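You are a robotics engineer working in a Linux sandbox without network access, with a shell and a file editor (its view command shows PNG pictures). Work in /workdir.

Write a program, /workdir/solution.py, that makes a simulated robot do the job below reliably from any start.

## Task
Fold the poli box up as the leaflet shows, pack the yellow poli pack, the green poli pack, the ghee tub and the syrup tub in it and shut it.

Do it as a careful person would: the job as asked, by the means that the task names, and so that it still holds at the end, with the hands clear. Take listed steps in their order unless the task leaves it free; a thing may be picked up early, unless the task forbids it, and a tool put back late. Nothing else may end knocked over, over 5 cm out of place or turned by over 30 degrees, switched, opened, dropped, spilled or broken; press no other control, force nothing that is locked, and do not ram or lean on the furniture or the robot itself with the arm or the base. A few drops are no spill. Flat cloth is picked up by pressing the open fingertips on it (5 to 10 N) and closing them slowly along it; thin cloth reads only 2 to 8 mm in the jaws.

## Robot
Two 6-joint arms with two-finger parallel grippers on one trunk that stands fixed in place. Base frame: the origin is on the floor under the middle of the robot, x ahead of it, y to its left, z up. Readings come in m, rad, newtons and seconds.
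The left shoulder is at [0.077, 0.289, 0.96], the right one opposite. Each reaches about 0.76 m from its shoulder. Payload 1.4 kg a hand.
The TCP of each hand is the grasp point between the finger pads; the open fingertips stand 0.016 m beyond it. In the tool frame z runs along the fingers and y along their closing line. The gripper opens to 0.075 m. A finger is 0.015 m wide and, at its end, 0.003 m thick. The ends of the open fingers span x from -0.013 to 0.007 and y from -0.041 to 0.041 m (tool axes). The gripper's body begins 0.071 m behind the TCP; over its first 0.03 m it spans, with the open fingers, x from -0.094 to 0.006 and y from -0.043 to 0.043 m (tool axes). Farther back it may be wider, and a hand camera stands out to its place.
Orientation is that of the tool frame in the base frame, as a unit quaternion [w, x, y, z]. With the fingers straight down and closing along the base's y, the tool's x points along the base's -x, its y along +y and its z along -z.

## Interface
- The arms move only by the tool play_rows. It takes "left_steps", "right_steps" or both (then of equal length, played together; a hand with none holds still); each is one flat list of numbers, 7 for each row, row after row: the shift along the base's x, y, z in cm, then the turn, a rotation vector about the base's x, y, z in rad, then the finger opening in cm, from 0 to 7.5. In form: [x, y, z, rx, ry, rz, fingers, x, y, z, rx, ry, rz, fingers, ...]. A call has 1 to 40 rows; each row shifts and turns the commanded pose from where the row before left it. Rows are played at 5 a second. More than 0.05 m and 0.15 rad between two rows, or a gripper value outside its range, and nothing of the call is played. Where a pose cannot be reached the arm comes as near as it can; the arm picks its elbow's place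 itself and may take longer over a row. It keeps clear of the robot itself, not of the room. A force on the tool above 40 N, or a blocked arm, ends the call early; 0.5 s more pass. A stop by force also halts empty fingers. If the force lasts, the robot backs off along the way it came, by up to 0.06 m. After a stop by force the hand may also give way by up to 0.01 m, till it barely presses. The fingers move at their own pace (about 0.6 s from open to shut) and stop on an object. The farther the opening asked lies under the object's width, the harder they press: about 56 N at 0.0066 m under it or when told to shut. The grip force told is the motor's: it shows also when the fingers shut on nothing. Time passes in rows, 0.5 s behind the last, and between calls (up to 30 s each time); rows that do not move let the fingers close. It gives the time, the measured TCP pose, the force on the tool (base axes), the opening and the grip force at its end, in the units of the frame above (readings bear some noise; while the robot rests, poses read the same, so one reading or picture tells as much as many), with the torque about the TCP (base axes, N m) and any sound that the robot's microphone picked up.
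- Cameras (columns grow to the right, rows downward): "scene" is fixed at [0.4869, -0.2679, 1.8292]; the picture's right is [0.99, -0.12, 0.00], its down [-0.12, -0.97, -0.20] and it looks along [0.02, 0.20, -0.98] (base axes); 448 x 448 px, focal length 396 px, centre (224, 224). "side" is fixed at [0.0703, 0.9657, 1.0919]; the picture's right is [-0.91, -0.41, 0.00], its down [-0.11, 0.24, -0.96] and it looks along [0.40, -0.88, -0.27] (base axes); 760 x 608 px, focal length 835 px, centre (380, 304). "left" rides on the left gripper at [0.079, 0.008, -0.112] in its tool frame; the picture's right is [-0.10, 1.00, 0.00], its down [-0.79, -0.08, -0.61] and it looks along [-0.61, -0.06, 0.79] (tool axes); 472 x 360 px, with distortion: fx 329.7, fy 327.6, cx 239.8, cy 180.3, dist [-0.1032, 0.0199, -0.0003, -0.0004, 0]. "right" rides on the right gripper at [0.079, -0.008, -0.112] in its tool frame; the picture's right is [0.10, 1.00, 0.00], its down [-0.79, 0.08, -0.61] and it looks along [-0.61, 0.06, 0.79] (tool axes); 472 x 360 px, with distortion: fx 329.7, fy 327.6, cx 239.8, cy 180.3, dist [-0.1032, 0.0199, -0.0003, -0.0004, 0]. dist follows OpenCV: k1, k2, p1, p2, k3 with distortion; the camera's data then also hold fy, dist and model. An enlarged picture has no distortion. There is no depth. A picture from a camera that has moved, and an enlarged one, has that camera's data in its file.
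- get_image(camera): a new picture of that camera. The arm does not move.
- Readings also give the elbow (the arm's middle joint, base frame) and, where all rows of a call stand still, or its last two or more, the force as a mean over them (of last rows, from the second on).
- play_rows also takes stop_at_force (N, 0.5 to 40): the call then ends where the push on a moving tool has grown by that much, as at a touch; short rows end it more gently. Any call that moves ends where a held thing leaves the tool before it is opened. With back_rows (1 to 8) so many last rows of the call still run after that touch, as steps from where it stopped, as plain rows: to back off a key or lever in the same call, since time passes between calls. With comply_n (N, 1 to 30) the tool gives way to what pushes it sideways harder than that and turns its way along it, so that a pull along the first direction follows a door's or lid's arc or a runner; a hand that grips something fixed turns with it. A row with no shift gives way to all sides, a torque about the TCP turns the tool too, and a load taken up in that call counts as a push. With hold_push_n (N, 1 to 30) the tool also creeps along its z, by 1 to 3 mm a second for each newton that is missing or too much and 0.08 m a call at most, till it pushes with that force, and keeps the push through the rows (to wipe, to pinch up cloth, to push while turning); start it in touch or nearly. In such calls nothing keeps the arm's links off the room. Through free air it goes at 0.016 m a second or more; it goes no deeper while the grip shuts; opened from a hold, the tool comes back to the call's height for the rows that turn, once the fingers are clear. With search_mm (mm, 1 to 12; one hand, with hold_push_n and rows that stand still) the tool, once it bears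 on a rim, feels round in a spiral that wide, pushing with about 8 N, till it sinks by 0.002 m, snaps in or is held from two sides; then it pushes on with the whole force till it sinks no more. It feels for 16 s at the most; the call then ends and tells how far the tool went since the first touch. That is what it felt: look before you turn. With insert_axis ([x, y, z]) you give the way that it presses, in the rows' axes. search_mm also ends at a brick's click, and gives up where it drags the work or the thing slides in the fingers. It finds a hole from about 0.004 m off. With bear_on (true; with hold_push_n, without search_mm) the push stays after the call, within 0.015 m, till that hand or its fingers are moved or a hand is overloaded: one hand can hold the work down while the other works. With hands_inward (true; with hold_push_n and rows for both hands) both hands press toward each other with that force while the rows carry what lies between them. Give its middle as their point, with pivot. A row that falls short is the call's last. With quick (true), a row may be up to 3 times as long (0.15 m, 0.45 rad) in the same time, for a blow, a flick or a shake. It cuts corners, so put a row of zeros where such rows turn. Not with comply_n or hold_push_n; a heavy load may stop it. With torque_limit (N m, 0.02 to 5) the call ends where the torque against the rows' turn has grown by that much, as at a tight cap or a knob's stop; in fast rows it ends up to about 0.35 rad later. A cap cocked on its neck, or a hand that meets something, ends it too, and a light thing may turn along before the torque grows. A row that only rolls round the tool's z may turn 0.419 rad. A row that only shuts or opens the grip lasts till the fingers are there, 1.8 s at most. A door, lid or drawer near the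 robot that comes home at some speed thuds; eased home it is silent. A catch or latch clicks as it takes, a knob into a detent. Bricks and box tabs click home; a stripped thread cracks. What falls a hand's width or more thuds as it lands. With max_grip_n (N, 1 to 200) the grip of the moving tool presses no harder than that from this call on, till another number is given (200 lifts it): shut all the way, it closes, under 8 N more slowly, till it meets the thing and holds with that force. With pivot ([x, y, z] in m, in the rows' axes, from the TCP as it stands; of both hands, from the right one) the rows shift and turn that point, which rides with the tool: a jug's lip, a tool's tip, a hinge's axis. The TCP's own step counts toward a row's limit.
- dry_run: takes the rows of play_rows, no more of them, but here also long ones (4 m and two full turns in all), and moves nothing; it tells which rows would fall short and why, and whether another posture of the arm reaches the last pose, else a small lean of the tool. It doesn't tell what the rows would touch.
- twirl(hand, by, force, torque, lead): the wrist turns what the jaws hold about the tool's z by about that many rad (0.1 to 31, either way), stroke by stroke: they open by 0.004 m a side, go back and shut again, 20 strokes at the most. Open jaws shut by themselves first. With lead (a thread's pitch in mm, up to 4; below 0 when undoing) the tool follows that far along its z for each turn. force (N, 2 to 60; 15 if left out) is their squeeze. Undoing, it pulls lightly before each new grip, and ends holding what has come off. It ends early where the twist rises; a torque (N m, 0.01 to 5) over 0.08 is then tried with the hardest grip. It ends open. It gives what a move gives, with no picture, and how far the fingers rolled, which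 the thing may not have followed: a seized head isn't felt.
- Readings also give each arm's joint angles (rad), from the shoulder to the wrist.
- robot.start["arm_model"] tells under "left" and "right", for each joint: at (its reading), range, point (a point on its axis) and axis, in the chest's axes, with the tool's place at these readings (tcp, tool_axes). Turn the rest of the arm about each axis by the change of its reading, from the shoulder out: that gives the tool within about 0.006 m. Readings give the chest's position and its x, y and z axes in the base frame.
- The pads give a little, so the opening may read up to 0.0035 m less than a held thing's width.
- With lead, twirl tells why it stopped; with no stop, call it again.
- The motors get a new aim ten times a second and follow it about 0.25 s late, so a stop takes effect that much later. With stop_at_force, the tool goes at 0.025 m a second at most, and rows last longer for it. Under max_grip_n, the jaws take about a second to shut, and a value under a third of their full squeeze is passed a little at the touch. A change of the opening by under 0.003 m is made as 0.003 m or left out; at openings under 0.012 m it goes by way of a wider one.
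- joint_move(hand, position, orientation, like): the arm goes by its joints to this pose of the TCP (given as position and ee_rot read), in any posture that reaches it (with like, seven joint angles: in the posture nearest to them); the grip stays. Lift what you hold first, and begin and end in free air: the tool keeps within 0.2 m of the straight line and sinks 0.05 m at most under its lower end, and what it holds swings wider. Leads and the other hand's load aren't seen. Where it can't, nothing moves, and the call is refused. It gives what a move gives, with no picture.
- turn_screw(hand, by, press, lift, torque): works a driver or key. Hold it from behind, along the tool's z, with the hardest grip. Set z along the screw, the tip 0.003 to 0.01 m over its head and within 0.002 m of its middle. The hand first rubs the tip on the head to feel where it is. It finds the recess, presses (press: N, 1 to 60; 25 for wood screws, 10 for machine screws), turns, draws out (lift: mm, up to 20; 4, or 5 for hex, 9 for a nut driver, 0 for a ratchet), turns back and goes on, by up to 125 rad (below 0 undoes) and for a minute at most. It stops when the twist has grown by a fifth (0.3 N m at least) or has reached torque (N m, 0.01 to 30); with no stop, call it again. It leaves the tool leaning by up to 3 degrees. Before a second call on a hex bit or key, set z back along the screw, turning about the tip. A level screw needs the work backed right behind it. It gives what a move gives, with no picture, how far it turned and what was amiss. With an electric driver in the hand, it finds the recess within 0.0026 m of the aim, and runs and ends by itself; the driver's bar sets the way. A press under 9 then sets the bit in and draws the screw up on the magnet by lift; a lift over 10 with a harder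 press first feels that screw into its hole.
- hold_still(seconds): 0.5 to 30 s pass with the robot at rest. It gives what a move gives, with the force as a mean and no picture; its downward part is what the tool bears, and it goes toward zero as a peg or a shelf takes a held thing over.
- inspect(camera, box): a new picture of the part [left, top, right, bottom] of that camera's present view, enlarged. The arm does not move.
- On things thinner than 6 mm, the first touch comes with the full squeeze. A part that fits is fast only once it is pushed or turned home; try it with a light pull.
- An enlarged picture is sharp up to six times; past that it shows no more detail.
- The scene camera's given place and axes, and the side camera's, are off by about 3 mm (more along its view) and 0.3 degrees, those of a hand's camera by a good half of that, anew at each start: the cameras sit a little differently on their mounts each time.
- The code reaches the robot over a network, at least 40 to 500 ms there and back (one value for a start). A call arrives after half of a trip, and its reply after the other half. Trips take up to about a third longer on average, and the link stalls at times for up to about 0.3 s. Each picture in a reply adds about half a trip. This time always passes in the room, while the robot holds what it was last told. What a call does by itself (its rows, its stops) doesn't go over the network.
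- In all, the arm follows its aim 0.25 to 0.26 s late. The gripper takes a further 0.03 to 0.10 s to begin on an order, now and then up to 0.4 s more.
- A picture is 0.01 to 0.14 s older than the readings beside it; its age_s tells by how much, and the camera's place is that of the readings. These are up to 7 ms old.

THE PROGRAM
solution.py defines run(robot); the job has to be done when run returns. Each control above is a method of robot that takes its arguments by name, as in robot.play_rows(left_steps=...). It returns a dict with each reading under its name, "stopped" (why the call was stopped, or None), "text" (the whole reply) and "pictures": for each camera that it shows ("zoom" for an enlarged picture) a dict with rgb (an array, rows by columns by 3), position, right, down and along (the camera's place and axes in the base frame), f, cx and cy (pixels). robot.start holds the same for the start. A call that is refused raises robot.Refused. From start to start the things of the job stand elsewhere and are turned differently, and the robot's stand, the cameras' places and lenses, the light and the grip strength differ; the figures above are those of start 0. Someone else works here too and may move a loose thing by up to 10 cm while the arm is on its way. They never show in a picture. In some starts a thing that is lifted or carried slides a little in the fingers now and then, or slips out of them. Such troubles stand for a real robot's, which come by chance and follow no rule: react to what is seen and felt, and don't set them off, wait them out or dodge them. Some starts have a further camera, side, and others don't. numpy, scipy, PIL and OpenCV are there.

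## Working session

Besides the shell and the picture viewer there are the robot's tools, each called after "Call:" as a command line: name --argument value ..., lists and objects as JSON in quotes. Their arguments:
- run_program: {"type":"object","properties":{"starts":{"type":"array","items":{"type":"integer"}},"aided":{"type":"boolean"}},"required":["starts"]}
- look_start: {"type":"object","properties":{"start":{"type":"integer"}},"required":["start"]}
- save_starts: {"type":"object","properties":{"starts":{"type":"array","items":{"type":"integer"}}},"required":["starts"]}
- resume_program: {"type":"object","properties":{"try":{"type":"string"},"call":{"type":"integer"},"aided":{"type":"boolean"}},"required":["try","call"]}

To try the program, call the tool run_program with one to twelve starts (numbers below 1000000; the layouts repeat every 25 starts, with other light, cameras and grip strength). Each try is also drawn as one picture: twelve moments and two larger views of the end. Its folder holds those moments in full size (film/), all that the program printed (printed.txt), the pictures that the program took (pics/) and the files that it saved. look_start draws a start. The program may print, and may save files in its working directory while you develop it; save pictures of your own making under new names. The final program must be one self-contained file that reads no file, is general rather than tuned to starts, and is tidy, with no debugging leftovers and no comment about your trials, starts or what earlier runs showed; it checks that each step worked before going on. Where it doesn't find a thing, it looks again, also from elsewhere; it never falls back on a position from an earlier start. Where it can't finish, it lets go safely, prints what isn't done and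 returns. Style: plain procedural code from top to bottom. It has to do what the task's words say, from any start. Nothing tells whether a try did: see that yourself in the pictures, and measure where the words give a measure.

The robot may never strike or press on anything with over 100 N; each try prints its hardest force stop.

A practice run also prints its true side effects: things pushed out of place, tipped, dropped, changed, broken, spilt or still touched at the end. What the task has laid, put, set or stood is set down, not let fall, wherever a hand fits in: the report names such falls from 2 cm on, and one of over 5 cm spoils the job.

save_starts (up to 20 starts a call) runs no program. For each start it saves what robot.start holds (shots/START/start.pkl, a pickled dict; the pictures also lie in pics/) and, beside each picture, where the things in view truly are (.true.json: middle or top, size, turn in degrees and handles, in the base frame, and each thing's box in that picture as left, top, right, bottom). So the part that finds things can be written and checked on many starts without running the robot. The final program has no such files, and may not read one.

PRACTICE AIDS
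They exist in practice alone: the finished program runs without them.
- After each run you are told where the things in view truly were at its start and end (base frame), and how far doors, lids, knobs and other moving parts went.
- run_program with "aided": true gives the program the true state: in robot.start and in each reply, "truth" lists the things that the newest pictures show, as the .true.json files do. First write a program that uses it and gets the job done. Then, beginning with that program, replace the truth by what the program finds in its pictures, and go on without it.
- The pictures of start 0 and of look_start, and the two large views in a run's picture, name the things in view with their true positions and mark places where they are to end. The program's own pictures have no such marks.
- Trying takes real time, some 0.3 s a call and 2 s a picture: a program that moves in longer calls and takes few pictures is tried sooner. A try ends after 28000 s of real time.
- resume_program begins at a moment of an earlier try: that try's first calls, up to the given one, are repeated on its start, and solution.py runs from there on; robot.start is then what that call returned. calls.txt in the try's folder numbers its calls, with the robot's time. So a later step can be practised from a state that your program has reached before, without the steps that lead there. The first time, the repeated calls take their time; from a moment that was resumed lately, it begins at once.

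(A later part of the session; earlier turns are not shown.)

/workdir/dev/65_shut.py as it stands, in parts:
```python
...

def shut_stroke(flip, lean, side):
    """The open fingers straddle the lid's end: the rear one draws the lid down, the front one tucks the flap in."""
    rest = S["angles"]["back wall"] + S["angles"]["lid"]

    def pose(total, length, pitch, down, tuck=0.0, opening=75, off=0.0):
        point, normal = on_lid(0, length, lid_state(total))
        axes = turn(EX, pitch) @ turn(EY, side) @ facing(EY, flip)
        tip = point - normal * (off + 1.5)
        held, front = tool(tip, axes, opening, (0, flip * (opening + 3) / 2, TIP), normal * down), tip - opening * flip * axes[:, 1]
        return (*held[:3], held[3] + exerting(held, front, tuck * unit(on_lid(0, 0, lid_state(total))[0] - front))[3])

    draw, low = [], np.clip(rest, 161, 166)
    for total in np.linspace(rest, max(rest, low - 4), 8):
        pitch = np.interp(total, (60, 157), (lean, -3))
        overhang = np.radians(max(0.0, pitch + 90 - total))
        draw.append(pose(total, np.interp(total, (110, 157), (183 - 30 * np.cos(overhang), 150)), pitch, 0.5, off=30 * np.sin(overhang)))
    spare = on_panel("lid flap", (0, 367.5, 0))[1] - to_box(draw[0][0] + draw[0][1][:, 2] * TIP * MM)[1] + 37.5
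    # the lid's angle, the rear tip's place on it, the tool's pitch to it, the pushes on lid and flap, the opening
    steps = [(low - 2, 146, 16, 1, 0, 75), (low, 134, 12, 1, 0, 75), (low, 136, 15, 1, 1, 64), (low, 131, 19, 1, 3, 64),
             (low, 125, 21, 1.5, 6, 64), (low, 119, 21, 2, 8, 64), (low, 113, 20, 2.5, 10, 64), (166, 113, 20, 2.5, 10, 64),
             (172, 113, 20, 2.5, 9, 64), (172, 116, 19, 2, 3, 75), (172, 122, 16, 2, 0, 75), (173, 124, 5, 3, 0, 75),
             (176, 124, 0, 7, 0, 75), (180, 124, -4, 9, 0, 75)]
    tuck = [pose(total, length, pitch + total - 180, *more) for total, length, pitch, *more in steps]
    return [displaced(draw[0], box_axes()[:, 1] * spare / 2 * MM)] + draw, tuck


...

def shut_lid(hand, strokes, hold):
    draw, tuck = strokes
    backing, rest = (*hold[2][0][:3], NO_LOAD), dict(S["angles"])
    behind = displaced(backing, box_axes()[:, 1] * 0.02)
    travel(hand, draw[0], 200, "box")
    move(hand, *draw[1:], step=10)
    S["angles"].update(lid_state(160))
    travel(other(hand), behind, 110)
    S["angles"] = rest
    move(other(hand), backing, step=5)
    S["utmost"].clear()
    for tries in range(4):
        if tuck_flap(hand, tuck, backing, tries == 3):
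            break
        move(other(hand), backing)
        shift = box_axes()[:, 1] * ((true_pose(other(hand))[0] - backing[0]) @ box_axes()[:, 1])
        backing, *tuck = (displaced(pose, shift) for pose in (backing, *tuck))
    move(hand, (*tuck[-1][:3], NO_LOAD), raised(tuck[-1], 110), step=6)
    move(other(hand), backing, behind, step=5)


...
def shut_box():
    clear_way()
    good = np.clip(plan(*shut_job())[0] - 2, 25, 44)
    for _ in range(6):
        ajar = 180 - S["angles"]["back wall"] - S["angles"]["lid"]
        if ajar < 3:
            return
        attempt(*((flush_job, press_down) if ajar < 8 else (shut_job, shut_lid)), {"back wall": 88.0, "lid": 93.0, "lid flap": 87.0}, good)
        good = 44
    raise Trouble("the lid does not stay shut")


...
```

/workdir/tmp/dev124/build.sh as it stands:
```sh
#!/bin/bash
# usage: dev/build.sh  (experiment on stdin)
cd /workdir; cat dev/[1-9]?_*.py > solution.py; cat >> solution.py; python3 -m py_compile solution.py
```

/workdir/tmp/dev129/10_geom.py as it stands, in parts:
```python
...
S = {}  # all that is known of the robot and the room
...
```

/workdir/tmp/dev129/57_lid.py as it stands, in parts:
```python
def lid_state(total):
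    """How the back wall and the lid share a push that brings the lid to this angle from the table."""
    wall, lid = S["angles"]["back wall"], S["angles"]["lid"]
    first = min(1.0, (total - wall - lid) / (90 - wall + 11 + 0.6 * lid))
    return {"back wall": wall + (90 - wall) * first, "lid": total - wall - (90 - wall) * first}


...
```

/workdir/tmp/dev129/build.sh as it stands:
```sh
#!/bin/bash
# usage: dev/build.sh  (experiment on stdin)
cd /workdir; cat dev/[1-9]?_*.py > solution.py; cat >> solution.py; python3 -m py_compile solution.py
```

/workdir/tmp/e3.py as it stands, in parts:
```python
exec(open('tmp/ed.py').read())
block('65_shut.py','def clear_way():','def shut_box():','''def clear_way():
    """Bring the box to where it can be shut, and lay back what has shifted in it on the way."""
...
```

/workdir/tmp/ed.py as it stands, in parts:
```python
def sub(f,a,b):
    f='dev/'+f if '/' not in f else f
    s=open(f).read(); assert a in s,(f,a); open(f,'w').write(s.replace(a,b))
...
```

View /workdir/tmp/a.png

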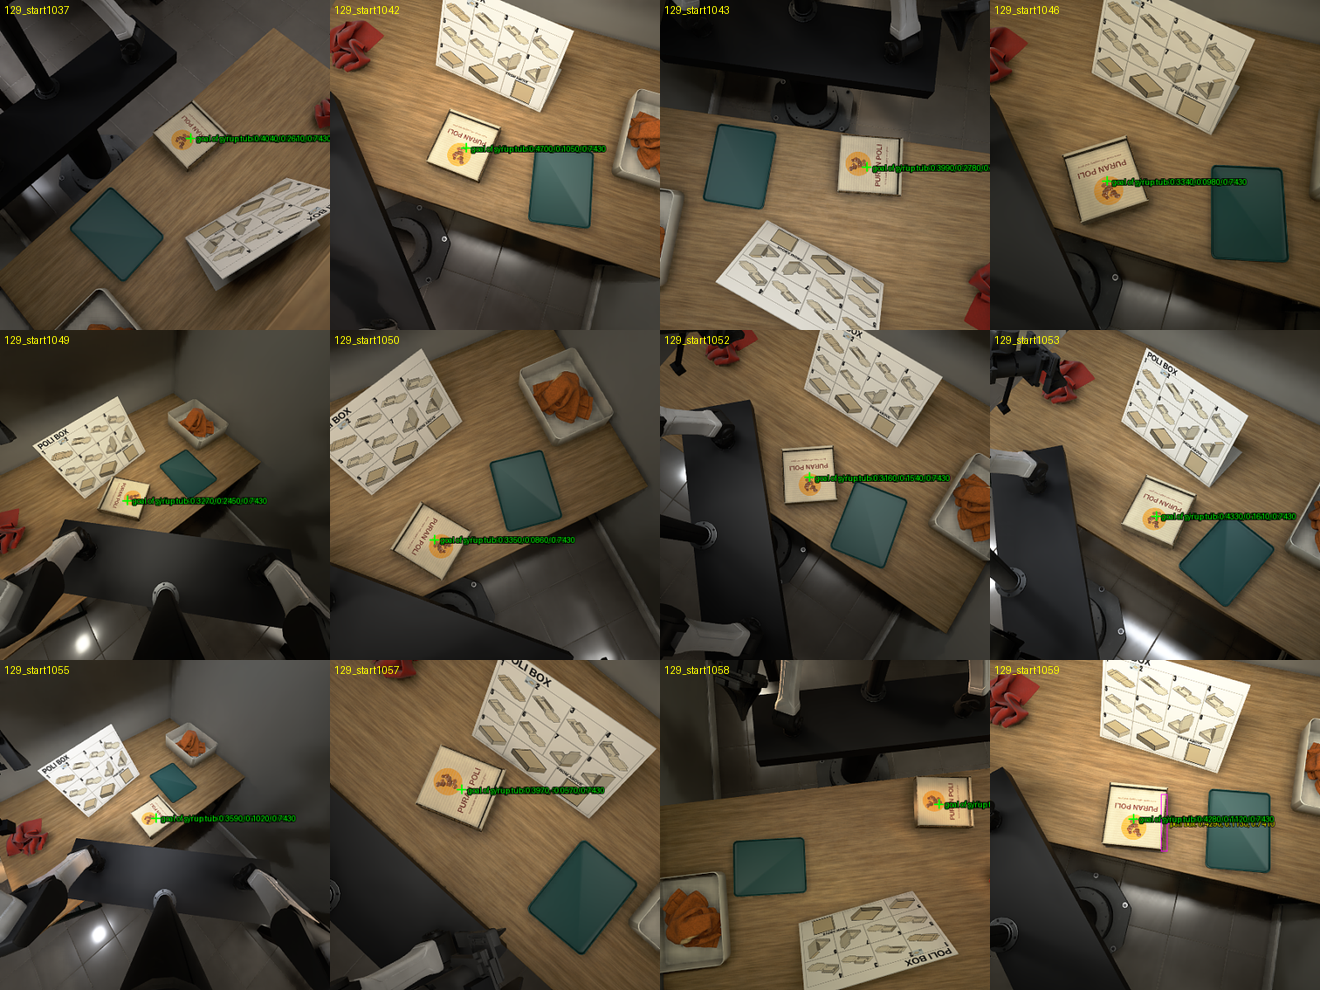

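```bash
cd /workdir; grep -l 'held thing left' runs/1[12]?_start*/log.txt | while read f; do grep -B2 '>>.*held thing left' $f | grep -E '^pack|>>' | cut -c1-90 | tr '\n' ' '; echo $f; done | head -30
```

```text
   >> 425 work/_/g/roll_wall ['stopped in row 16 (right hand): the held thing left the too runs/113_start143/log.txt
   >> 288 close_wall/roll_wall/attempt/_ ['stopped in row 1 (right hand): the held thing l    >> 345 work/_/g/roll_wall ['stopped in row 32 (right hand): the held thing left the too    >> 360 work/_/g/roll_wall ['stopped in row 33 (right hand): the held thing left the too    >> 375 work/_/g/roll_wall ['stopped in row 33 (right hand): the held thing left the too    >> 390 work/_/g/roll_wall ['stopped in row 33 (right hand): the held thing left the too    >> 406 work/_/g/roll_wall ['stopped in row 32 (right hand): the held thing left the too runs/119_start151/log.txt
   >> 316 work/_/g/roll_wall ['stopped in row 16 (left hand): the held thing left the tool runs/119_start159/log.txt
   >> 295 _/g/roll_wall/attempt ['stopped in row 2 (right hand): the held thing left the t runs/120_start151/log.txt
   >> 258 move/_/g/close_wall ['stopped in row 3 (left hand): the held thing left the tool runs/121_start1000/log.txt
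   >> 291 work/_/g/roll_wall ['stopped in row 15 (right hand): the held thing left the too runs/121_start1001/log.txt
   >> 239 work/_/g/roll_wall ['stopped in row 16 (right hand): the held thing left the too runs/121_start1007/log.txt
   >> 242 work/_/g/roll_wall ['stopped in row 14 (left hand): the held thing left the tool    >> 531 tuck_flap/shut_lid/attempt/_ ['stopped in row 3 (left hand): the held thing left    >> 538 tuck_flap/shut_lid/attempt/_ ['stopped in row 3 (left hand): the held thing left    >> 544 tuck_flap/shut_lid/attempt/_ ['stopped in row 3 (left hand): the held thing left    >> 613 tuck_flap/shut_lid/attempt/_ ['stopped in row 3 (left hand): the held thing left    >> 624 tuck_flap/shut_lid/attempt/_ ['stopped in row 3 (left hand): the held thing left    >> 664 tuck_flap/shut_lid/attempt/_ ['stopped in row 3 (left hand): the held thing left    >> 670 tuck_flap/shut_lid/attempt/_ ['stopped in row 3 (left hand): the held thing left    >> 723 tuck_flap/shut_lid/attempt/_ ['stopped in row 3 (left hand): the held thing left    >> 725 tuck_flap/shut_lid/attempt/_ ['stopped in row 3 (left hand): the held thing left runs/121_start1009/log.txt
   >> 257 work/_/g/roll_wall ['stopped in row 16 (right hand): the held thing left the too runs/121_start1010/log.txt
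   >> 674 tuck_flap/shut_lid/attempt/_ ['stopped in row 3 (right hand): the held thing lef runs/124_start1012/log.txt
   >> 343 work/_/g/roll_wall ['stopped in row 14 (left hand): the held thing left the tool runs/124_start1015/log.txt
   >> 217 work/_/g/roll_wall ['stopped in row 15 (left hand): the held thing left the tool runs/124_start1017/log.txt
   >> 270 move/_/g/close_wall ['stopped in row 2 (right hand): the held thing left the too runs/124_start1021/log.txt
   >> 817 _/g/tuck_flap/shut_lid ['stopped in row 1 (left hand): the held thing left the t    >> 855 _/g/tuck_flap/shut_lid ['stopped in row 3 (left hand): the held thing left the t    >> 859 _/g/tuck_flap/shut_lid ['stopped in row 3 (left hand): the held thing left the t runs/128_start1024/log.txt
   >> 568 _/g/tuck_flap/shut_lid ['stopped in row 3 (left hand): the held thing left the t runs/128_start1032/log.txt
   >> 356 _/g/work/_ ['stopped in row 16 (right hand): the held thing left the tool; the c pack green poli pack r c4 [-36, -316, 14] t14 r-6 r c0 [0, 13, 13] t14 r36 -14 (-14, 0)    >> 497 _/g/move/_ ['stopped in row 6 (right hand): the held thing left the tool; the co runs/129_start1037/log.txt
pack green poli pack l c0 [-16, -275, 14] t0 r-4 l c0 [0, 13, 13] t0 r10 0 (0, 0)    >> 404 _/g/move/_ ['stopped in row 7 (left hand): the held thing left the tool; the com runs/129_start1042/log.txt
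   >> 281 _/g/work/_ ['stopped in row 15 (left hand): the force on the tool passed its lim    >> 283 _/g/move/_ ['stopped in row 1 (right hand): the held thing left the tool; the co runs/129_start1052/log.txt
   >> 263 _/g/work/_ ['stopped in row 16 (left hand): the held thing left the tool; the co runs/129_start1055/log.txt
```

```bash
cd /workdir; sed -n 1,58p dev/10_geom.py; cat dev/20_arm.py
```

```text
"""Fold the poli box, pack the goods in it and shut it.

The arms and cameras are calibrated on the flat blank. For each fold the box is slid to where the hands can work on it, and
afterwards a picture tells how its panels stand; a fold that has not held is done again. At the end the tray is put back.
"""
import re

import cv2
import numpy as np
from scipy import ndimage, sparse
from scipy.sparse.csgraph import dijkstra
from scipy.spatial.transform import Rotation

MM = 0.001
HANDS = ("left", "right")
EX, EY, EZ = np.eye(3)
TABLE = 0.74
DOWN = np.diag([-1.0, 1.0, -1.0])
S = {}  # all that is known of the robot and the room


class Trouble(Exception):
    """The job cannot go on."""


class Setback(Exception):
    """A step has gone wrong, and may be tried again."""


# ---------------------------------------------------------------- geometry

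def unit(v):
    return np.asarray(v, float) / np.linalg.norm(v)


def rot(v):
    return cv2.Rodrigues(np.asarray(v, float))[0]


def turn(axis, degrees):
    return rot(np.asarray(axis, float) * (degrees * np.pi / 180))


def cross(a, b):
    return a[..., [1, 2, 0]] * b[..., [2, 0, 1]] - a[..., [2, 0, 1]] * b[..., [1, 2, 0]]


def rotvec(R):
    return Rotation.from_matrix(R).as_rotvec()


def from_quat(q):
    return Rotation.from_quat([q[1], q[2], q[3], q[0]]).as_matrix()


# ---------------------------------------------------------------- the blank
# Box frame: X across, Y from the front wall to the lid, Z up from the table; lengths in mm.



# ---------------------------------------------------------------- the arms
# A pose is (place of the TCP, tool axes, opening in mm, force and moment that the tool exerts), all as they truly are.

JOINTS = [0, 1, 3, 4, 5, 6]
TIP = 16.0  # mm from the TCP to the fingertips
UPPER_ARM, FOREARM, WRIST_LENGTH, ELBOW_OFFSET = 0.264, 0.2523, 0.074, 0.24
WRIST = np.array([-0.044, 0.0, -0.1663])  # where the last two axes meet, in the tool frame
LINK_WEIGHTS = np.array([0.0, 13.7, 9.8, 4.4, 3.9, 6.9])
STIFFNESS = np.array([80.0, 80.0, 80.0, 10.0, 10.0, 10.0])
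FRICTION = np.radians(0.22)  # how far a joint trails its command
LOAD_FLEX = np.radians([0, 0.01, 0.1, 0.6, 0.6, 0])  # how far a link gives beyond its motor, per N m
MOST_GIVE = 0.1  # with its command much farther off than this, an arm counts as blocked
NO_LOAD = np.zeros(6)
# An arm's errors: joint offsets, joint flex per N m, shift and turn of the camera on the hand, tilt and shift of the foot.
AS_READ = np.zeros(23)
ARM_GUESS = np.r_[np.radians([0, -0.15, 0.2, 0, 0, 0, 0, 0.05, 0.03, 0.62, 0.9, 0]), 0, 0, 0.001, 0, 0, 0, 0, -0.012, 0, 0, 0.001]
ARM_DOUBT = np.r_[np.radians([0.45, 0.25, 0.35, 2, 1.5, 2, 1e-3, 0.02, 0.08, 0.12, 0.2, 1e-3]),
                  0.001, 0.0013, 0.0025, 0.002, 0.002, 0.002, 0.004, 0.004, 0.007, 0.003, 0.002]


def mount(hand, cal):
    """The place and axes of an arm's foot, and the sense in which its upright joints turn."""
    cal = S["cal"][hand] if cal is None else cal
    return S["feet"][hand][0] + cal[20:], rot([cal[18], cal[19], 0]), S["feet"][hand][1]


def forward(hand, q, cal=None):
    """The tool's place and axes, and the joints' points and axes, at one or many sets of joint angles."""
    foot, M, side = mount(hand, cal)
    ahead, left, up = M.T
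    yaw, lean, bend, pitch, sway, roll = np.moveaxis(q, -1, 0)[..., None]
    h, a = np.cos(yaw) * ahead + np.sin(side * yaw) * left, np.cos(yaw) * left - np.sin(side * yaw) * ahead
    pitch = lean + bend + pitch
    upper, fore, d = (np.sin(t) * h + np.cos(t) * up for t in (lean, lean + bend - ELBOW_OFFSET, pitch))
    n = np.sin(pitch) * up - np.cos(pitch) * h
    z = np.sin(sway) * d + side * np.cos(sway) * a
    y = np.sin(sway) * a - side * np.cos(sway) * d
    c, s = np.cos(roll), np.sin(side * roll)
    R = np.stack([s * y - c * n, c * y + s * n, z], -1)
    points = foot + np.cumsum(np.stack([0 * h, 0.02 * h, UPPER_ARM * upper, FOREARM * fore, WRIST_LENGTH * d, 0 * h], -2), -2)
    return points[..., 5, :] - R @ WRIST, R, points, np.stack([side * up + 0 * h, a, a, a, -side * n, side * z], -2)


def inverse(hand, p, R, cal=None):
    """Joint angles for one or many tool poses, and the room (rad) left to the joints' ends."""
    foot, M, side = mount(hand, cal)
    wrist, R = (p + R @ WRIST - foot) @ M, M.T @ R
    z, h = R[..., 2], wrist * [1, 1, 0]
    h /= np.linalg.norm(h, axis=-1, keepdims=True)
    a = cross(EZ, h)
    pitch = np.arctan2((z * h).sum(-1), z[..., 2]) % (2 * np.pi)
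    d = np.sin(pitch)[..., None] * h + np.cos(pitch)[..., None] * EZ
    v = wrist - WRIST_LENGTH * d - 0.02 * h
    span = np.linalg.norm(v, axis=-1)
    lean = np.arctan2((v * h).sum(-1), v[..., 2]) - np.arccos(
        np.clip((span ** 2 + UPPER_ARM ** 2 - FOREARM ** 2) / (2 * span * UPPER_ARM), -1, 1))
    bend = np.arccos(np.clip((span ** 2 - UPPER_ARM ** 2 - FOREARM ** 2) / (2 * UPPER_ARM * FOREARM), -1, 1))
    n = cross(d, a)
    roll = np.arctan2((R[..., 1] * n).sum(-1), -(R[..., 0] * n).sum(-1))
    q = np.stack([side * np.arctan2(h[..., 1], h[..., 0]), lean, bend + ELBOW_OFFSET, pitch - lean - bend - ELBOW_OFFSET,
                  np.pi / 2 - side * np.arcsin(np.clip((z * a).sum(-1), -1, 1)), side * roll], -1)
    return q, np.minimum(joint_room(hand, q - (S["cal"][hand] if cal is None else cal)[:6]), (UPPER_ARM + FOREARM - span) * 8)


def joint_room(hand, q):
    return np.minimum(q - S["ranges"][hand][:, 0], S["ranges"][hand][:, 1] - q).min(-1)


def jacobian(hand, q):
    p, _, points, axes = forward(hand, q)
    return np.concatenate([cross(axes, p[..., None, :] - points), axes], -1)


def joint_errors(hand, q, load=NO_LOAD, cal=None):
    """By how much the joints truly stand beyond their readings."""
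    cal = S["cal"][hand] if cal is None else cal
    p, R, points, axes = forward(hand, q, cal)
    centres = np.vstack([(points[:4] + points[1:5]) / 2, points[5] + np.outer([0.035, 0.065], R[:, 2])])
    moments = np.cumsum((centres * LINK_WEIGHTS[:, None])[::-1], 0)[::-1]
    weights = np.cumsum(LINK_WEIGHTS[::-1])[::-1]
    torques = (np.cross(moments - points * weights[:, None], -EZ) * axes).sum(1)
    return cal[:6] + cal[6:12] * torques - LOAD_FLEX * (np.c_[np.cross(axes, p - points), axes] @ load)


def joints(hand):
    return np.array(S["reply"][hand + "_joint angles"])[JOINTS]


def read_pose(hand):
    return np.array(S["reply"][hand + "_position"]), from_quat(S["reply"][hand + "_ee_rot"])


def gap(hand):
    return S["reply"][hand + "_finger_gap"] / MM


def felt(hand):
    """The force and moment that the tool exerts, from how far the joints stay behind their commands."""
    q = joints(hand)
    J = jacobian(hand, q)
    torques = STIFFNESS * (inverse(hand, *S["sent"][hand], AS_READ)[0] - q - S["lead"][hand])
    scale = np.diag([1, 1, 1, 0.05, 0.05, 0.05]) * 20
    A = J @ scale / (STIFFNESS * FRICTION)[:, None]
    return scale @ np.linalg.solve(A.T @ A + np.eye(6), A.T @ (torques / (STIFFNESS * FRICTION)))


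def true_pose(hand):
    q = joints(hand)
    return forward(hand, q + joint_errors(hand, q, felt(hand)))[:2]


def rebase(hand):
    """Take up the robot's own view that the hand is commanded to where it stands."""
    S["sent"][hand], S["lead"][hand] = read_pose(hand), np.zeros(6)
    S["aim"][hand] = (*true_pose(hand), S["aim"].get(hand, (0, 0, 75.0))[2], NO_LOAD)
    S["unsure"].add(hand)


def begin(robot):
    start = robot.start
    S.update(robot=robot, reply=start, feet={}, ranges={}, cal={"scene": np.zeros(6)}, aim={}, sent={}, lead={}, unsure=set(),
             setbacks={hand: [] for hand in HANDS}, fruitless={hand: [] for hand in HANDS}, clicks=0, alarms=0, room={}, paper={},
             sights=[], angles=dict.fromkeys(PANELS, 0.0), utmost={}, goods={}, quarters=(0, 1, 3))
    for hand in HANDS:
        model = start["arm_model"][hand]
        S["feet"][hand] = np.add(start["chest position"], [*model["point"][0][:2], 0]), model["axis"][0][2]
        S["ranges"][hand] = np.array(model["range"])[JOINTS]
        S["cal"][hand] = ARM_GUESS.copy()
        rebase(hand)


def between(a, b, s):
    """The pose at the fraction s of the way from a to b."""
    return a[0] + (b[0] - a[0]) * s, rot(rotvec(b[1] @ a[1].T) * s) @ a[1], a[2] + (b[2] - a[2]) * s, a[3] + (b[3] - a[3]) * s


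def line(a, b, step=35.0, rows=1):
    """Rows from pose a to pose b, at most step mm apart."""
    angle = np.linalg.norm(rotvec(b[1] @ a[1].T))
    n = int(np.ceil(max(rows, np.linalg.norm(b[0] - a[0]) / (step * MM), angle / min(0.12, step * 0.012),
                        np.linalg.norm(b[3][:3] - a[3][:3]) / 1.5)))
    return [between(a, b, (k + 1) / n) for k in range(n)]


def rows_for(hand, poses):
    """The rows that take a hand through poses, allowing for its errors, its softness and its friction."""
    (p0, R0), rows = S["sent"][hand], []
    q = inverse(hand, *S["aim"][hand][:2])[0]
    for p, R, opening, load in poses:
        before, q = q, inverse(hand, p, R)[0]
        S["lead"][hand] = np.clip(S["lead"][hand] + 2 * (q - before), -FRICTION, FRICTION)
        give = jacobian(hand, q) @ load / STIFFNESS
        share = min(1.0, MOST_GIVE / (np.linalg.norm(forward(hand, q + give)[0] - p) + 1e-9))
        command = q - joint_errors(hand, q, load * share) + give * share + S["lead"][hand]
        p, R = forward(hand, np.clip(command, S["ranges"][hand][:, 0] + [0, 0, 0.3, 0, 0, 0], S["ranges"][hand][:, 1]), AS_READ)[:2]
        shift, spin = p - p0, rotvec(R @ R0.T)
        shift *= min(1.0, 0.049 / (np.linalg.norm(shift) + 1e-9))
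        spin *= min(1.0, 0.148 / (np.linalg.norm(spin) + 1e-9))
        rows += [*(shift * 100), *spin, np.clip(opening / 10, 0, 7.5)]
        p0, R0 = p0 + shift, rot(spin) @ R0
    S["sent"][hand], S["aim"][hand] = (p0, R0), poses[-1]
    return [float(v) for v in rows]


def play(paths, carrying=False, **options):
    """Move the hands through poses, one a row. A move that is cut short is a setback."""
    count, first = max(len(path) for path in paths.values()), 0
    while first < count:
        rows = range(first, min(first + 40, count))
        steps = {hand + "_steps": rows_for(hand, [path[min(k, len(path) - 1)] for k in rows]) for hand, path in paths.items()}
        reply = S["reply"] = S["robot"].play_rows(**steps, **options)
        S["clicks"] += sum(line.count("click") for line in reply["text"].splitlines() if line.startswith("heard"))
        first += len(rows)
        if reply["stopped"] or "hand out of reach" in reply["text"]:
            for hand in paths:
                rebase(hand)
            row = re.search(r"stopped in row (\d+).*left the tool", reply["text"])
            short = np.array(re.findall(r"short by ([\d.]+) m and ([\d.]+) rad", reply["text"]), float)
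            if row and not carrying:
                first = rows[0] + int(row[1])
            elif reply["stopped"] or not len(short) or (short > [0.005, 0.07]).any():
                raise Setback(reply["stopped"] or "a pose was out of reach")


def move(hand, *poses, step=35.0, rows=1, **options):
    path, last = [], S["aim"][hand]
    for pose in poses:
        path += line(last, pose, step, rows)
        last = pose
    play({hand: path}, **options)


def tool(point, axes, opening, at=(0, 0, TIP), force=(0, 0, 0), moment=(0, 0, 0)):
    """The pose that has the tool's point `at` (mm) at `point` and exerts a force there; all else in the box frame."""
    B, arm = box_axes(), axes @ np.asarray(at, float)
    load = np.r_[B @ force, B @ (cross(arm * MM, np.asarray(force)) + moment)]
    return to_world(np.asarray(point, float) - arm), B @ axes, float(opening), load


def heading(hand, p):
    v = p - S["feet"][hand][0]
    return np.degrees(np.arctan2(v[1], v[0]))


def pose_at(hand, q, opening):
    return (*forward(hand, q)[:2], opening, NO_LOAD)


def swing(hand, q0, q1, opening):
    """Rows that turn the joints evenly from q0 to q1."""
    way = np.linalg.norm(forward(hand, q0)[0] - forward(hand, q1)[0])
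    n = int(np.ceil(max(way / 0.03, np.abs(q1 - q0).sum() / 0.16, np.abs(q1 - q0).max() / 0.1, 1)))
    return [pose_at(hand, q0 + (q1 - q0) * (k + 1) / n, opening) for k in range(n)]


def displaced(pose, by):
    return (pose[0] + by, *pose[1:])


def shut(pose):
    return (*pose[:2], 0.0, NO_LOAD)


def raised(pose, height):
    return pose[0] + EZ * max(0.0, TABLE + height * MM - pose[0][2]), pose[1], pose[2], NO_LOAD
```

```bash
cd /workdir; for s in 1037 1043 1053 1059; do echo "--- $s"; sed -n '/== fold up the sides/,/stage fold up/p' runs/129_start$s/log.txt | grep -v 'work lag\|see tray\|drag lag\|pinch gap' | cut -c1-130 | head -48; done
```

```text
--- 1037
== fold up the sides
pry 
  ready [512, 208, 9] merit 70 l c0 [-112, 0, 1] t3 r-55 None cpu 0
    see box #60 q1.00  d[-2, 0, 0] 
@60 done t=218 real=178
lift_side LS=88 LFE=-15 LBE=-15
  slide tray [467, -152, 1] -> [427, -352, 91]
  slide box [510, 207, 9] -> [470, 27, 9]
    see box #80 q1.00  d[-8, 43, -2] 
    see box #81 q1.00  d[0, 0, 0] 
  ready [462, 71, 7] merit 1 r c27 [-100, -65, 23] t33 r112 l c6 [35, -20, 6] t21 r36 cpu 4
    see box #93 q1.00  d[-5, 5, 0] LS=10 LFE=0 LBE=1
@93 done t=369 real=288
pry 
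setback: there is no room for it
    see box #95 q1.00  d[0, 0, 0] 
@95 done t=369 real=294
lift_side RS=88 RFE=-15 RBE=-15
  slide box [457, 75, 7] -> [417, 275, 7]
    see box #105 q1.00  d[25, -57, 4] 
    see box #106 q1.00  d[0, 0, 0] 
  slide box [442, 218, 11] -> [422, 258, 11]
    see box #116 q1.00  d[8, -7, 0] 
  ready [431, 251, 11] merit 0 l c14 [100, -5, 23] t33 r89 r c19 [-55, -55, 7] t35 r-37 cpu 4
    see box #129 q1.00  d[-21, -8, 6] RS=-2 RFE=-31 RBE=3
    see box #130 q1.00  d[0, 0, 0] RS=-1 RFE=-2 RBE=3
@130 done t=516 real=406
pry 
  ready [409, 243, 18] merit 45 l c8 [112, 6, 3] t15 r-60 None cpu 0
    see box #138 q1.00  d[1, 0, 0] 
@138 done t=553 real=425
lift_side RS=88 RFE=-15 RBE=-15
  slide box [410, 243, 18] -> [410, 63, 18]
    see box #148 q0.54 NO d[0, 0, 0] 
    see box #149 WIDE q0.96  d[7, 60, -4] 
    see box #150 q1.00  d[0, 0, 0] 
  slide box [417, 123, 14] -> [417, 263, 14]
    see box #160 q1.00  d[3, -35, 4] 
    see box #161 q1.00  d[0, 0, 0] 
  ready [420, 229, 18] merit -4 l c21 [100, 30, 23] t33 r92 r c7 [-35, -20, 7] t35 r37 cpu 14
    see box #174 q0.99  d[-10, -14, 0] RS=86 RFE=-12 RBE=-11
@174 done t=707 real=536
lift_side RS=88 RFE=-15 RBE=-15
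  slide box [409, 215, 17] -> [429, 95, 67]
    see box #184 q0.99  d[-2, 2, 0] 
  ready [427, 98, 67] merit 50 l c1 [53, -35, 29] t8 r1 r c7 [-35, 20, 7] t35 r84 cpu 4
    see box #196 q0.99  d[-19, -20, 0] RS=87 RFE=-15 RBE=-14
    see box #197 q1.00  d[0, 0, 0] RS=87 RFE=-14 RBE=-15
--- 1043
== fold up the sides
pry 
  ready [471, 197, 4] merit 70 l c0 [-112, 0, 1] t3 r107 None cpu 0
    see box #60 q1.00  d[0, 0, 0] 
@60 done t=196 real=171
lift_side LS=88 LFE=-15 LBE=-15
  slide tray [472, -131, 178] -> [432, -251, 168]
setback: there is no room for it
    see box #72 q1.00  d[0, 0, 0] LS=8 LFE=4 LBE=8
@72 done t=223 real=196
pry 
  slide box [471, 197, 4] -> [391, 137, 4]
    see box #82 q1.00  d[22, 14, -3] 
    see box #83 q1.00  d[0, 0, 0] 
  slide box [413, 151, 1] -> [393, 191, 1]
    see box #93 q1.00  d[12, -13, 0] 
  ready [404, 178, 1] merit 34 l c17 [112, 60, 5] t30 r-63 None cpu 3
    see box #101 q1.00  d[0, 0, 0] 
@101 done t=306 real=254
lift_side RS=88 RFE=-15 RBE=-15
  ready [404, 177, 1] merit 18 l c14 [100, -5, 23] t33 r90 r c9 [-35, -55, 7] t35 r78 cpu 1
    see box #114 q1.00  d[-10, -13, 0] RS=90 RFE=-26 RBE=-23
@114 done t=385 real=326
pry 
  slide box [394, 164, 1] -> [474, 164, 1]
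    see box #124 q1.00  d[-5, 1, 0] 
  ready [469, 165, 1] merit 70 l c0 [-112, 0, 1] t3 r108 None cpu 3
    see box #132 q1.00  d[-1, 0, 0] 
@132 done t=443 real=367
lift_side LS=88 LFE=-15 LBE=-15
  slide box [467, 165, 0] -> [427, 105, -30]
    see box #142 q1.00  d[-6, 1, 0] 
  slide box [421, 106, -30] -> [441, 106, -30]
    see box #152 q1.00  d[-5, 3, 0] 
  ready [436, 109, -30] merit 24 l c1 [-99, 35, 20] t14 r70 r c4 [15, -20, 6] t21 r35 cpu 8
    see box #165 q1.00  d[-3, -5, -1] LS=96 LFE=-44 LBE=-44
@165 done t=576 real=458
@165 stage fold up the sides t=576 real=458
--- 1053
== fold up the sides
pry 
  ready [406, 274, 36] merit 70 l c0 [-112, 0, 1] t3 r-26 None cpu 0
    see box #60 q0.99  d[-1, -1, 0] 
@60 done t=211 real=174
lift_side LS=88 LFE=-15 LBE=-15
  slide tray [618, -27, 32] -> [738, -227, -58]
setback: there is no room for it
    see box #82 q0.99  d[0, 0, 0] LS=5 LFE=-2 LBE=0
@82 done t=278 real=219
pry 
  ready [406, 273, 36] merit 52 l c0 [112, 0, 1] t3 r-54 None cpu 0
    see box #90 q1.00  d[0, 0, 0] 
@90 done t=308 real=242
lift_side RS=88 RFE=-15 RBE=-15
  slide box [406, 273, 36] -> [426, 193, 36]
    see box #100 q1.00  d[-10, 30, -2] 
    see box #101 q1.00  d[0, 0, 0] 
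  slide box [416, 222, 34] -> [416, 202, 34]
    see box #111 q1.00  d[1, 7, 0] 
  ready [417, 210, 34] merit 27 l c5 [100, -6, 22] t21 r-53 r c9 [-35, -55, 7] t35 r80 cpu 5
    see box #124 q1.00  d[-9, -12, -2] RS=95 RFE=-43 RBE=-43
@124 done t=445 real=351
pry 
  ready [408, 198, 32] merit 70 l c0 [-112, 0, 1] t3 r-19 None cpu 0
    see box #132 q0.87  d[1, 1, 0] 
@132 done t=475 real=368
lift_side LS=88 LFE=-15 LBE=-15
  slide box [410, 199, 32] -> [490, 39, 112]
    see box #142 q0.99  d[-1, 4, 0] RS=91
  ready [489, 43, 112] merit 16 r c11 [-100, 30, 23] t33 r8 l c6 [35, -20, 6] t21 r36 cpu 5
    see box #153 q0.97  d[-7, 5, 1] LS=95 LFE=-43 LBE=-43
@153 done t=578 real=440
@153 stage fold up the sides t=578 real=440
--- 1059
== fold up the sides
pry 
  ready [427, 158, 48] merit 70 l c0 [112, 0, 1] t3 r-32 None cpu 0
    see box #60 q1.00  d[1, 0, 0] 
@60 done t=192 real=165
lift_side RS=88 RFE=-15 RBE=-15
  slide box [428, 158, 48] -> [348, 138, 48]
    see box #70 q1.00  d[24, 4, -2] 
    see box #71 q1.00  d[0, 0, 0] 
  ready [372, 141, 46] merit 38 l c10 [100, -5, 23] t33 r-32 r c9 [-35, -55, 7] t35 r79 cpu 2
    see box #83 q0.99  d[-8, -12, -2] RS=95 RFE=-42 RBE=-42
@83 done t=296 real=238
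pry 
  slide box [363, 129, 45] -> [403, 169, 45]
    see box #93 q1.00  d[-3, -2, 0] RS=89
  ready [400, 167, 45] merit 64 l c0 [-112, 0, 1] t3 r-2 None cpu 2
    see box #101 q0.99  d[-1, -1, 0] 
@101 done t=344 real=279
lift_side LS=88 LFE=-15 LBE=-15
  slide tray [675, -77, 52] -> [735, -217, 122]
setback: there is no room for it
    see box #123 q1.00  d[0, 0, 0] LS=3 LFE=-3 LBE=1
@123 done t=404 real=335
pry 
  ready [399, 166, 45] merit 59 l c0 [-112, 0, 1] t3 r-2 None cpu 0
    see box #131 q1.00  d[-1, -1, 0] 
@131 done t=438 real=356
lift_side LS=88 LFE=-15 LBE=-15
  slide box [398, 165, 45] -> [378, 145, 185]
    see box #141 q0.97  d[6, -2, -1] 
    see box #151 q0.97  d[-2, -1, 0] 
  ready [376, 144, 185] merit 24 l c21 [-100, -30, 23] t33 r93 r c5 [15, 20, 7] t35 r36 cpu 6
    see box #163 q0.99  d[-12, -15, 2] LS=85 LFE=-5 LBE=-9
@163 done t=567 real=442
lift_side LS=88 LFE=-15 LBE=-15
  ready [364, 129, 186] merit -15 l c5 [-52, 6, 31] t16 r-55 r c7 [15, 85, 7] t35 r77 cpu 3
    see box #175 q1.00  d[-11, -14, 0] LS=87 LFE=-14 LBE=-14
@175 done t=645 real=493
@175 stage fold up the sides t=645 real=493
```

```bash
cd /workdir; cat dev/52_pry.py; sed -n '/== shut the box/,$p' runs/129_start1046/log.txt | cut -c1-200
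```

```text
def ears_of(side):
    return [name for name in PANELS if PANELS[name][0] == side]


def pry_poses(name, y, upright):
    """One fingertip bears on the base by the crease, while the other is squeezed against the side's edge and takes it up."""
    _, point, axis, _ = PANELS[name]
    out = np.cross(EZ, axis)
    side = np.sign(upright[:, 1] @ out)

    def pose(angle, off=0.0, up=0.0, load=1.0, spread=0.0):
        tip = on_panel(name, [139.6 * out[0], y, 0], angle) + out * off
        span = tip - [point[0] - 7 * out[0], y, CARD + angle / 28]
        axes, opening = turn(axis, np.degrees(np.arctan2(span[2], span @ out))) @ upright, np.linalg.norm(span)
        outer = turn(axis, angle) @ (EZ * min(angle / 13, 1) * TORQUE * 186 / 48 - out * 12) * (off == 0) - EZ * spread
        net = -(EZ * 20 + out * 4.5 * (off == 0)) * load
        return tool(tip - span + EZ * up, axes, opening, pad_corner(axes, -side, opening), net, np.cross(span * MM, outer))

    down = [pose(0, 6, up=12, load=0), pose(0, 6, load=0), pose(0, 6, spread=5)]
    lift = [pose(0, spread=5)] * 4 + [pose(0, spread=1)] + [pose(a) for a in np.linspace(3, 27, 9)]
    return down, lift, [pose(27, 6, load=0.8), pose(20, 10, up=6, load=0)]


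def pry_job(name):
    works = []
    for y in (-55, 0, 55):
        for flip in (-1, 1):
            for lean in (-30, -15, 0, 15, 30):
                down, lift, away = strokes = pry_poses(name, y, turn(EX, lean) @ facing(EX, flip))
                works += [(abs(lean) / 2 + abs(y) / 30, hand, [down[0], lift[0], lift[-1], away[-1]], strokes) for hand in HANDS]
    return works, panels((name, *ears_of(name)))


def side_stroke(name, y, upright):
    """A pad goes under the edge of a side that stands off the table, takes it right over and lets it back."""
    axis = PANELS[name][2]
    out, rest = np.cross(EZ, axis), S["angles"][name]
    side = np.sign(upright[:, 1] @ out)

    def pose(angle, under, share=0.0, push=0.0, off=0.0, down=0.0):
        wedge, opening = np.interp(angle, (35, 110), (15, -12)), np.interp(angle, (95, 140), (75, 30))
        axes, M = turn(axis, -wedge) @ upright, turn(axis, angle)
        past = np.clip((angle + wedge - 85) / 10, 0, 1)
        tip = on_panel(name, [139.6 * out[0], y, 0], angle) - under * (turn(axis, max(angle, 90 - wedge)) @ out) + off * out
        torque = share * TORQUE * 186 * np.interp(angle, (40, 70, 135, 150), (1, 0.8, 0.9, 1.7))
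        return tool(tip, axes, opening, pad_corner(axes, side, opening), M @ (EZ * torque / (48 - under * past) - out * push) - EZ * down)

    gap = min(49.5 * np.sin(np.radians(rest)), 15.0)
    stroke = [pose(rest, -12, off=11), pose(rest, gap, off=10, down=3 * (gap < 15)),
              pose(rest, gap, 0, 2, down=2 * (gap < 15)), pose(rest + 3, gap, 0.2, 4 * (gap < 15))]
    for a in np.linspace(rest + 13, OVERFOLD + 6, 12):
        share = min(1.0, (a - rest) / (rest / 0.62 + 13 - rest))
        stroke.append(pose(a, np.interp(a, (50, 85), (gap, 15)), share, np.interp(a, (25, 55), (4, 2.5))))
    return stroke + [pose(a, 15, (a - 90) / 85, 1) for a in (135, 115, 95)] + [pose(85, 4, off=12)]


def over_ear(y, upright):
    """The cost of having the fingers' broad backs low over an ear, which has to rise as its side goes over."""
    _, along_side, up = upright @ [-0.77, 0, -0.64]
    way = 96 - y * np.sign(along_side)
    return max(0.0, min(0.15 * (125 - way), 0.4 * (45 - way * up / abs(along_side))))


def side_job(name):
    sign = np.sign(PANELS[name][1][0])
    works = []
    for y in (-70, -35, 0, 35, 70):
        for flip in (-1, 1):
            for lean in (-30, -15, 0, 15, 30):
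                upright = turn(EX, lean) @ facing(EX, flip)
                stroke, cost = side_stroke(name, y, upright), abs(lean) / 3 + abs(y) / 30 + over_ear(y, upright)
                works += [(cost, hand, [stroke[k] for k in (1, 4, 7, 10, 13, 15)], stroke) for hand in HANDS]
    places = [(max(0, far - 20) ** 2 / 90 + abs(y) / 40, -sign * far, y) for far in (55, 35, 15) for y in (-85, -55, -20, 20, 55, 85)]
    solids = panels() + panels(**{name: 120}) + panels(**{name: OVERFOLD})
    return works, panels((name, *ears_of(name))), holds_at(places, 15, (sign * 5, 0, 0)), solids


def pry(hand, strokes, hold):
    down, lift, away = strokes
    travel(hand, down[0], 70, "box")
    move(hand, *down[1:], step=6)
    play({hand: [(p, R, 0.0, load) for p, R, _, load in lift]}, max_grip_n=14)
    S["aim"][hand] = (*S["aim"][hand][:2], gap(hand), S["aim"][hand][3])
    move(hand, *away, step=10, max_grip_n=200)


def aimed(pose, hold, share):
    """The pose with its push across the blank turned toward the holding hand, so that the blank does not spin."""
    way, push = np.array([hold[2][0][0] - pose[0], pose[3][:3]]) @ box_axes()
    return (*pose[:3], pose[3] + loaded(pose, box_axes()[:, 1] * share * push[0] * np.clip(way[1] / way[0], -0.5, 0.5))[3])


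def lift_side(hand, stroke, hold):
    take_hold(hold)
    travel(hand, stroke[0], 60)
    work(hand, [aimed(stroke[k], hold, np.interp(k, (7, 10), (1, 0))) for k in range(1, 16)], hold)
    S["reply"] = S["robot"].hold_still(seconds=25)
    work(hand, stroke[16:], hold, 8)


def fold_sides():
    for name in handiest(SIDES, 89, side_job):
        if S["angles"][name] < 12:
            S["angles"][name] = 0.0
            attempt(lambda: pry_job(name), pry, {})
            S["angles"][name] = 7.0
        attempt(lambda: side_job(name), lift_side, {name: 88.0, **dict.fromkeys(ears_of(name), -15.0)}, 42)
== shut the box
  slide tray [584, -202, 129] -> [684, -262, 129]
      pinch gap 2.5 r c0 [-53, -190, 4] t0 r62
    see tray #500 q1.00  d[1, -1, 0]
  slide box [407, 7, 27] -> [347, 307, 167]
      pinch gap 1.9 l c9 [92, -55, 34] t35 r-28
    see box #511 q0.96  d[5, -2, -1] 
  ready [352, 305, 166] merit 36 l c0 [0, 133, 195] t10 r15 r c11 [-12, 103, 38] t16 r100 cpu 8
    see YPP #512 q0.86  d[-3, 0, 0]
    see GPP #513 q0.62  d[1, -1, 0]
    see GT #514 q0.57  d[2, 4, 0]
    see ST #515 q0.62  d[6, 4, 0]
shut_lid BW=88 L=93 LF=87
  ready [352, 305, 166] merit 36 l c0 [0, 133, 195] t10 r15 r c11 [-12, 103, 38] t16 r100 cpu 0
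   >> 531 _/g/tuck_flap/shut_lid ['stopped in row 4 (right hand): the arm was blocked; the commanded pose is now the measured one']
setback: stopped in row 4 (right hand): the arm was blocked; the commanded pose is now the measured one
    see tray #541 q1.00  d[0, 0, 0]
    see box #542 q0.90  d[1, 5, 1] BW=82 L=89 LF=86
@542 done t=1899 real=1486
shut_lid BW=88 L=93 LF=87
  slide box [353, 311, 167] -> [313, 71, 167]
      drag lag [-8 12  1] +2d F [  1   3 -10]
    see box #552 q0.93  d[5, -16, 0] BW=87 L=95
  ready [318, 55, 167] merit 56 l c0 [0, -90, 47] t3 r16 r c12 [0, 103, 38] t29 r64 cpu 3
    see box #595 q0.74  d[13, 29, 3] BW=96 L=80 LF=46
    see box #596 q0.94  d[3, 16, 0] BW=87 L=96 LF=86
@596 done t=2027 real=1575
@596 stage shut the box t=2027 real=1575
  slide tray [685, -263, 129] -> [625, -163, 59]
      pinch gap 2.2 r c7 [-266, 266, 8] t42 r-26
    see tray #606 q1.00  d[12, -6, 0]
      pinch gap 2.5 r c0 [-252, 326, 4] t0 r23
    see tray #616 q1.00  d[7, 4, -1]
END 616 real 1602 LS=88 RS=88 LFE=90 RFE=90 LBE=90 RBE=89 FW=90 WT=90 IW=90 BW=87 L=96 LLW=92 RLW=93 LF=86
```

```bash
cd /workdir; cat > tmp/e4.py <<'EOF'
exec(open('tmp/ed.py').read())
sub('65_shut.py','''def shut_stroke(flip, lean, side):''','''def ajar():
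    return 180 - S["angles"]["back wall"] - S["angles"]["lid"]


def shut_stroke(flip, lean, side):''')
sub('65_shut.py','''    rest = S["angles"]["back wall"] + S["angles"]["lid"]

    def pose(total''','''    rest = 180 - ajar()

    def pose(total''')
sub('65_shut.py','''    rest = S["angles"]["back wall"] + S["angles"]["lid"]
    return works, [], backing_options, [], *[lid_state(a) for a in np.linspace(rest, 180, 5)]''','''    return works, [], backing_options, [], *[lid_state(a) for a in np.linspace(180 - ajar(), 180, 5)]''')
sub('65_shut.py','''def shut_lid(hand, strokes, hold):
''','''def shut_lid(hand, strokes, hold):
    if ajar() < 8:  # sliding the box has pressed it down
        return
''')
sub('65_shut.py','''        ajar = 180 - S["angles"]["back wall"] - S["angles"]["lid"]
        if ajar < 3:
''','''        if ajar() < 3:
''')
sub('65_shut.py','if ajar < 8 else','if ajar() < 8 else')
EOF
python3 tmp/e4.py; grep -n 'ajar' dev/*.py | cut -c1-170; dev/build.sh </dev/null; rm -rf tmp/dev130; cp -r dev tmp/dev130
```

```text
dev/65_shut.py:5:def ajar():
dev/65_shut.py:11:    rest = 180 - ajar()
dev/65_shut.py:56:    return works, [], backing_options, [], *[lid_state(a) for a in np.linspace(180 - ajar(), 180, 5)]
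dev/65_shut.py:83:    if ajar() < 8:  # sliding the box has pressed it down
dev/65_shut.py:137:        if ajar() < 3:
dev/65_shut.py:139:        attempt(*((flush_job, press_down) if ajar() < 8 else (shut_job, shut_lid)), {"back wall": 88.0, "lid": 93.0, "lid flap": 87.0}, good)
```

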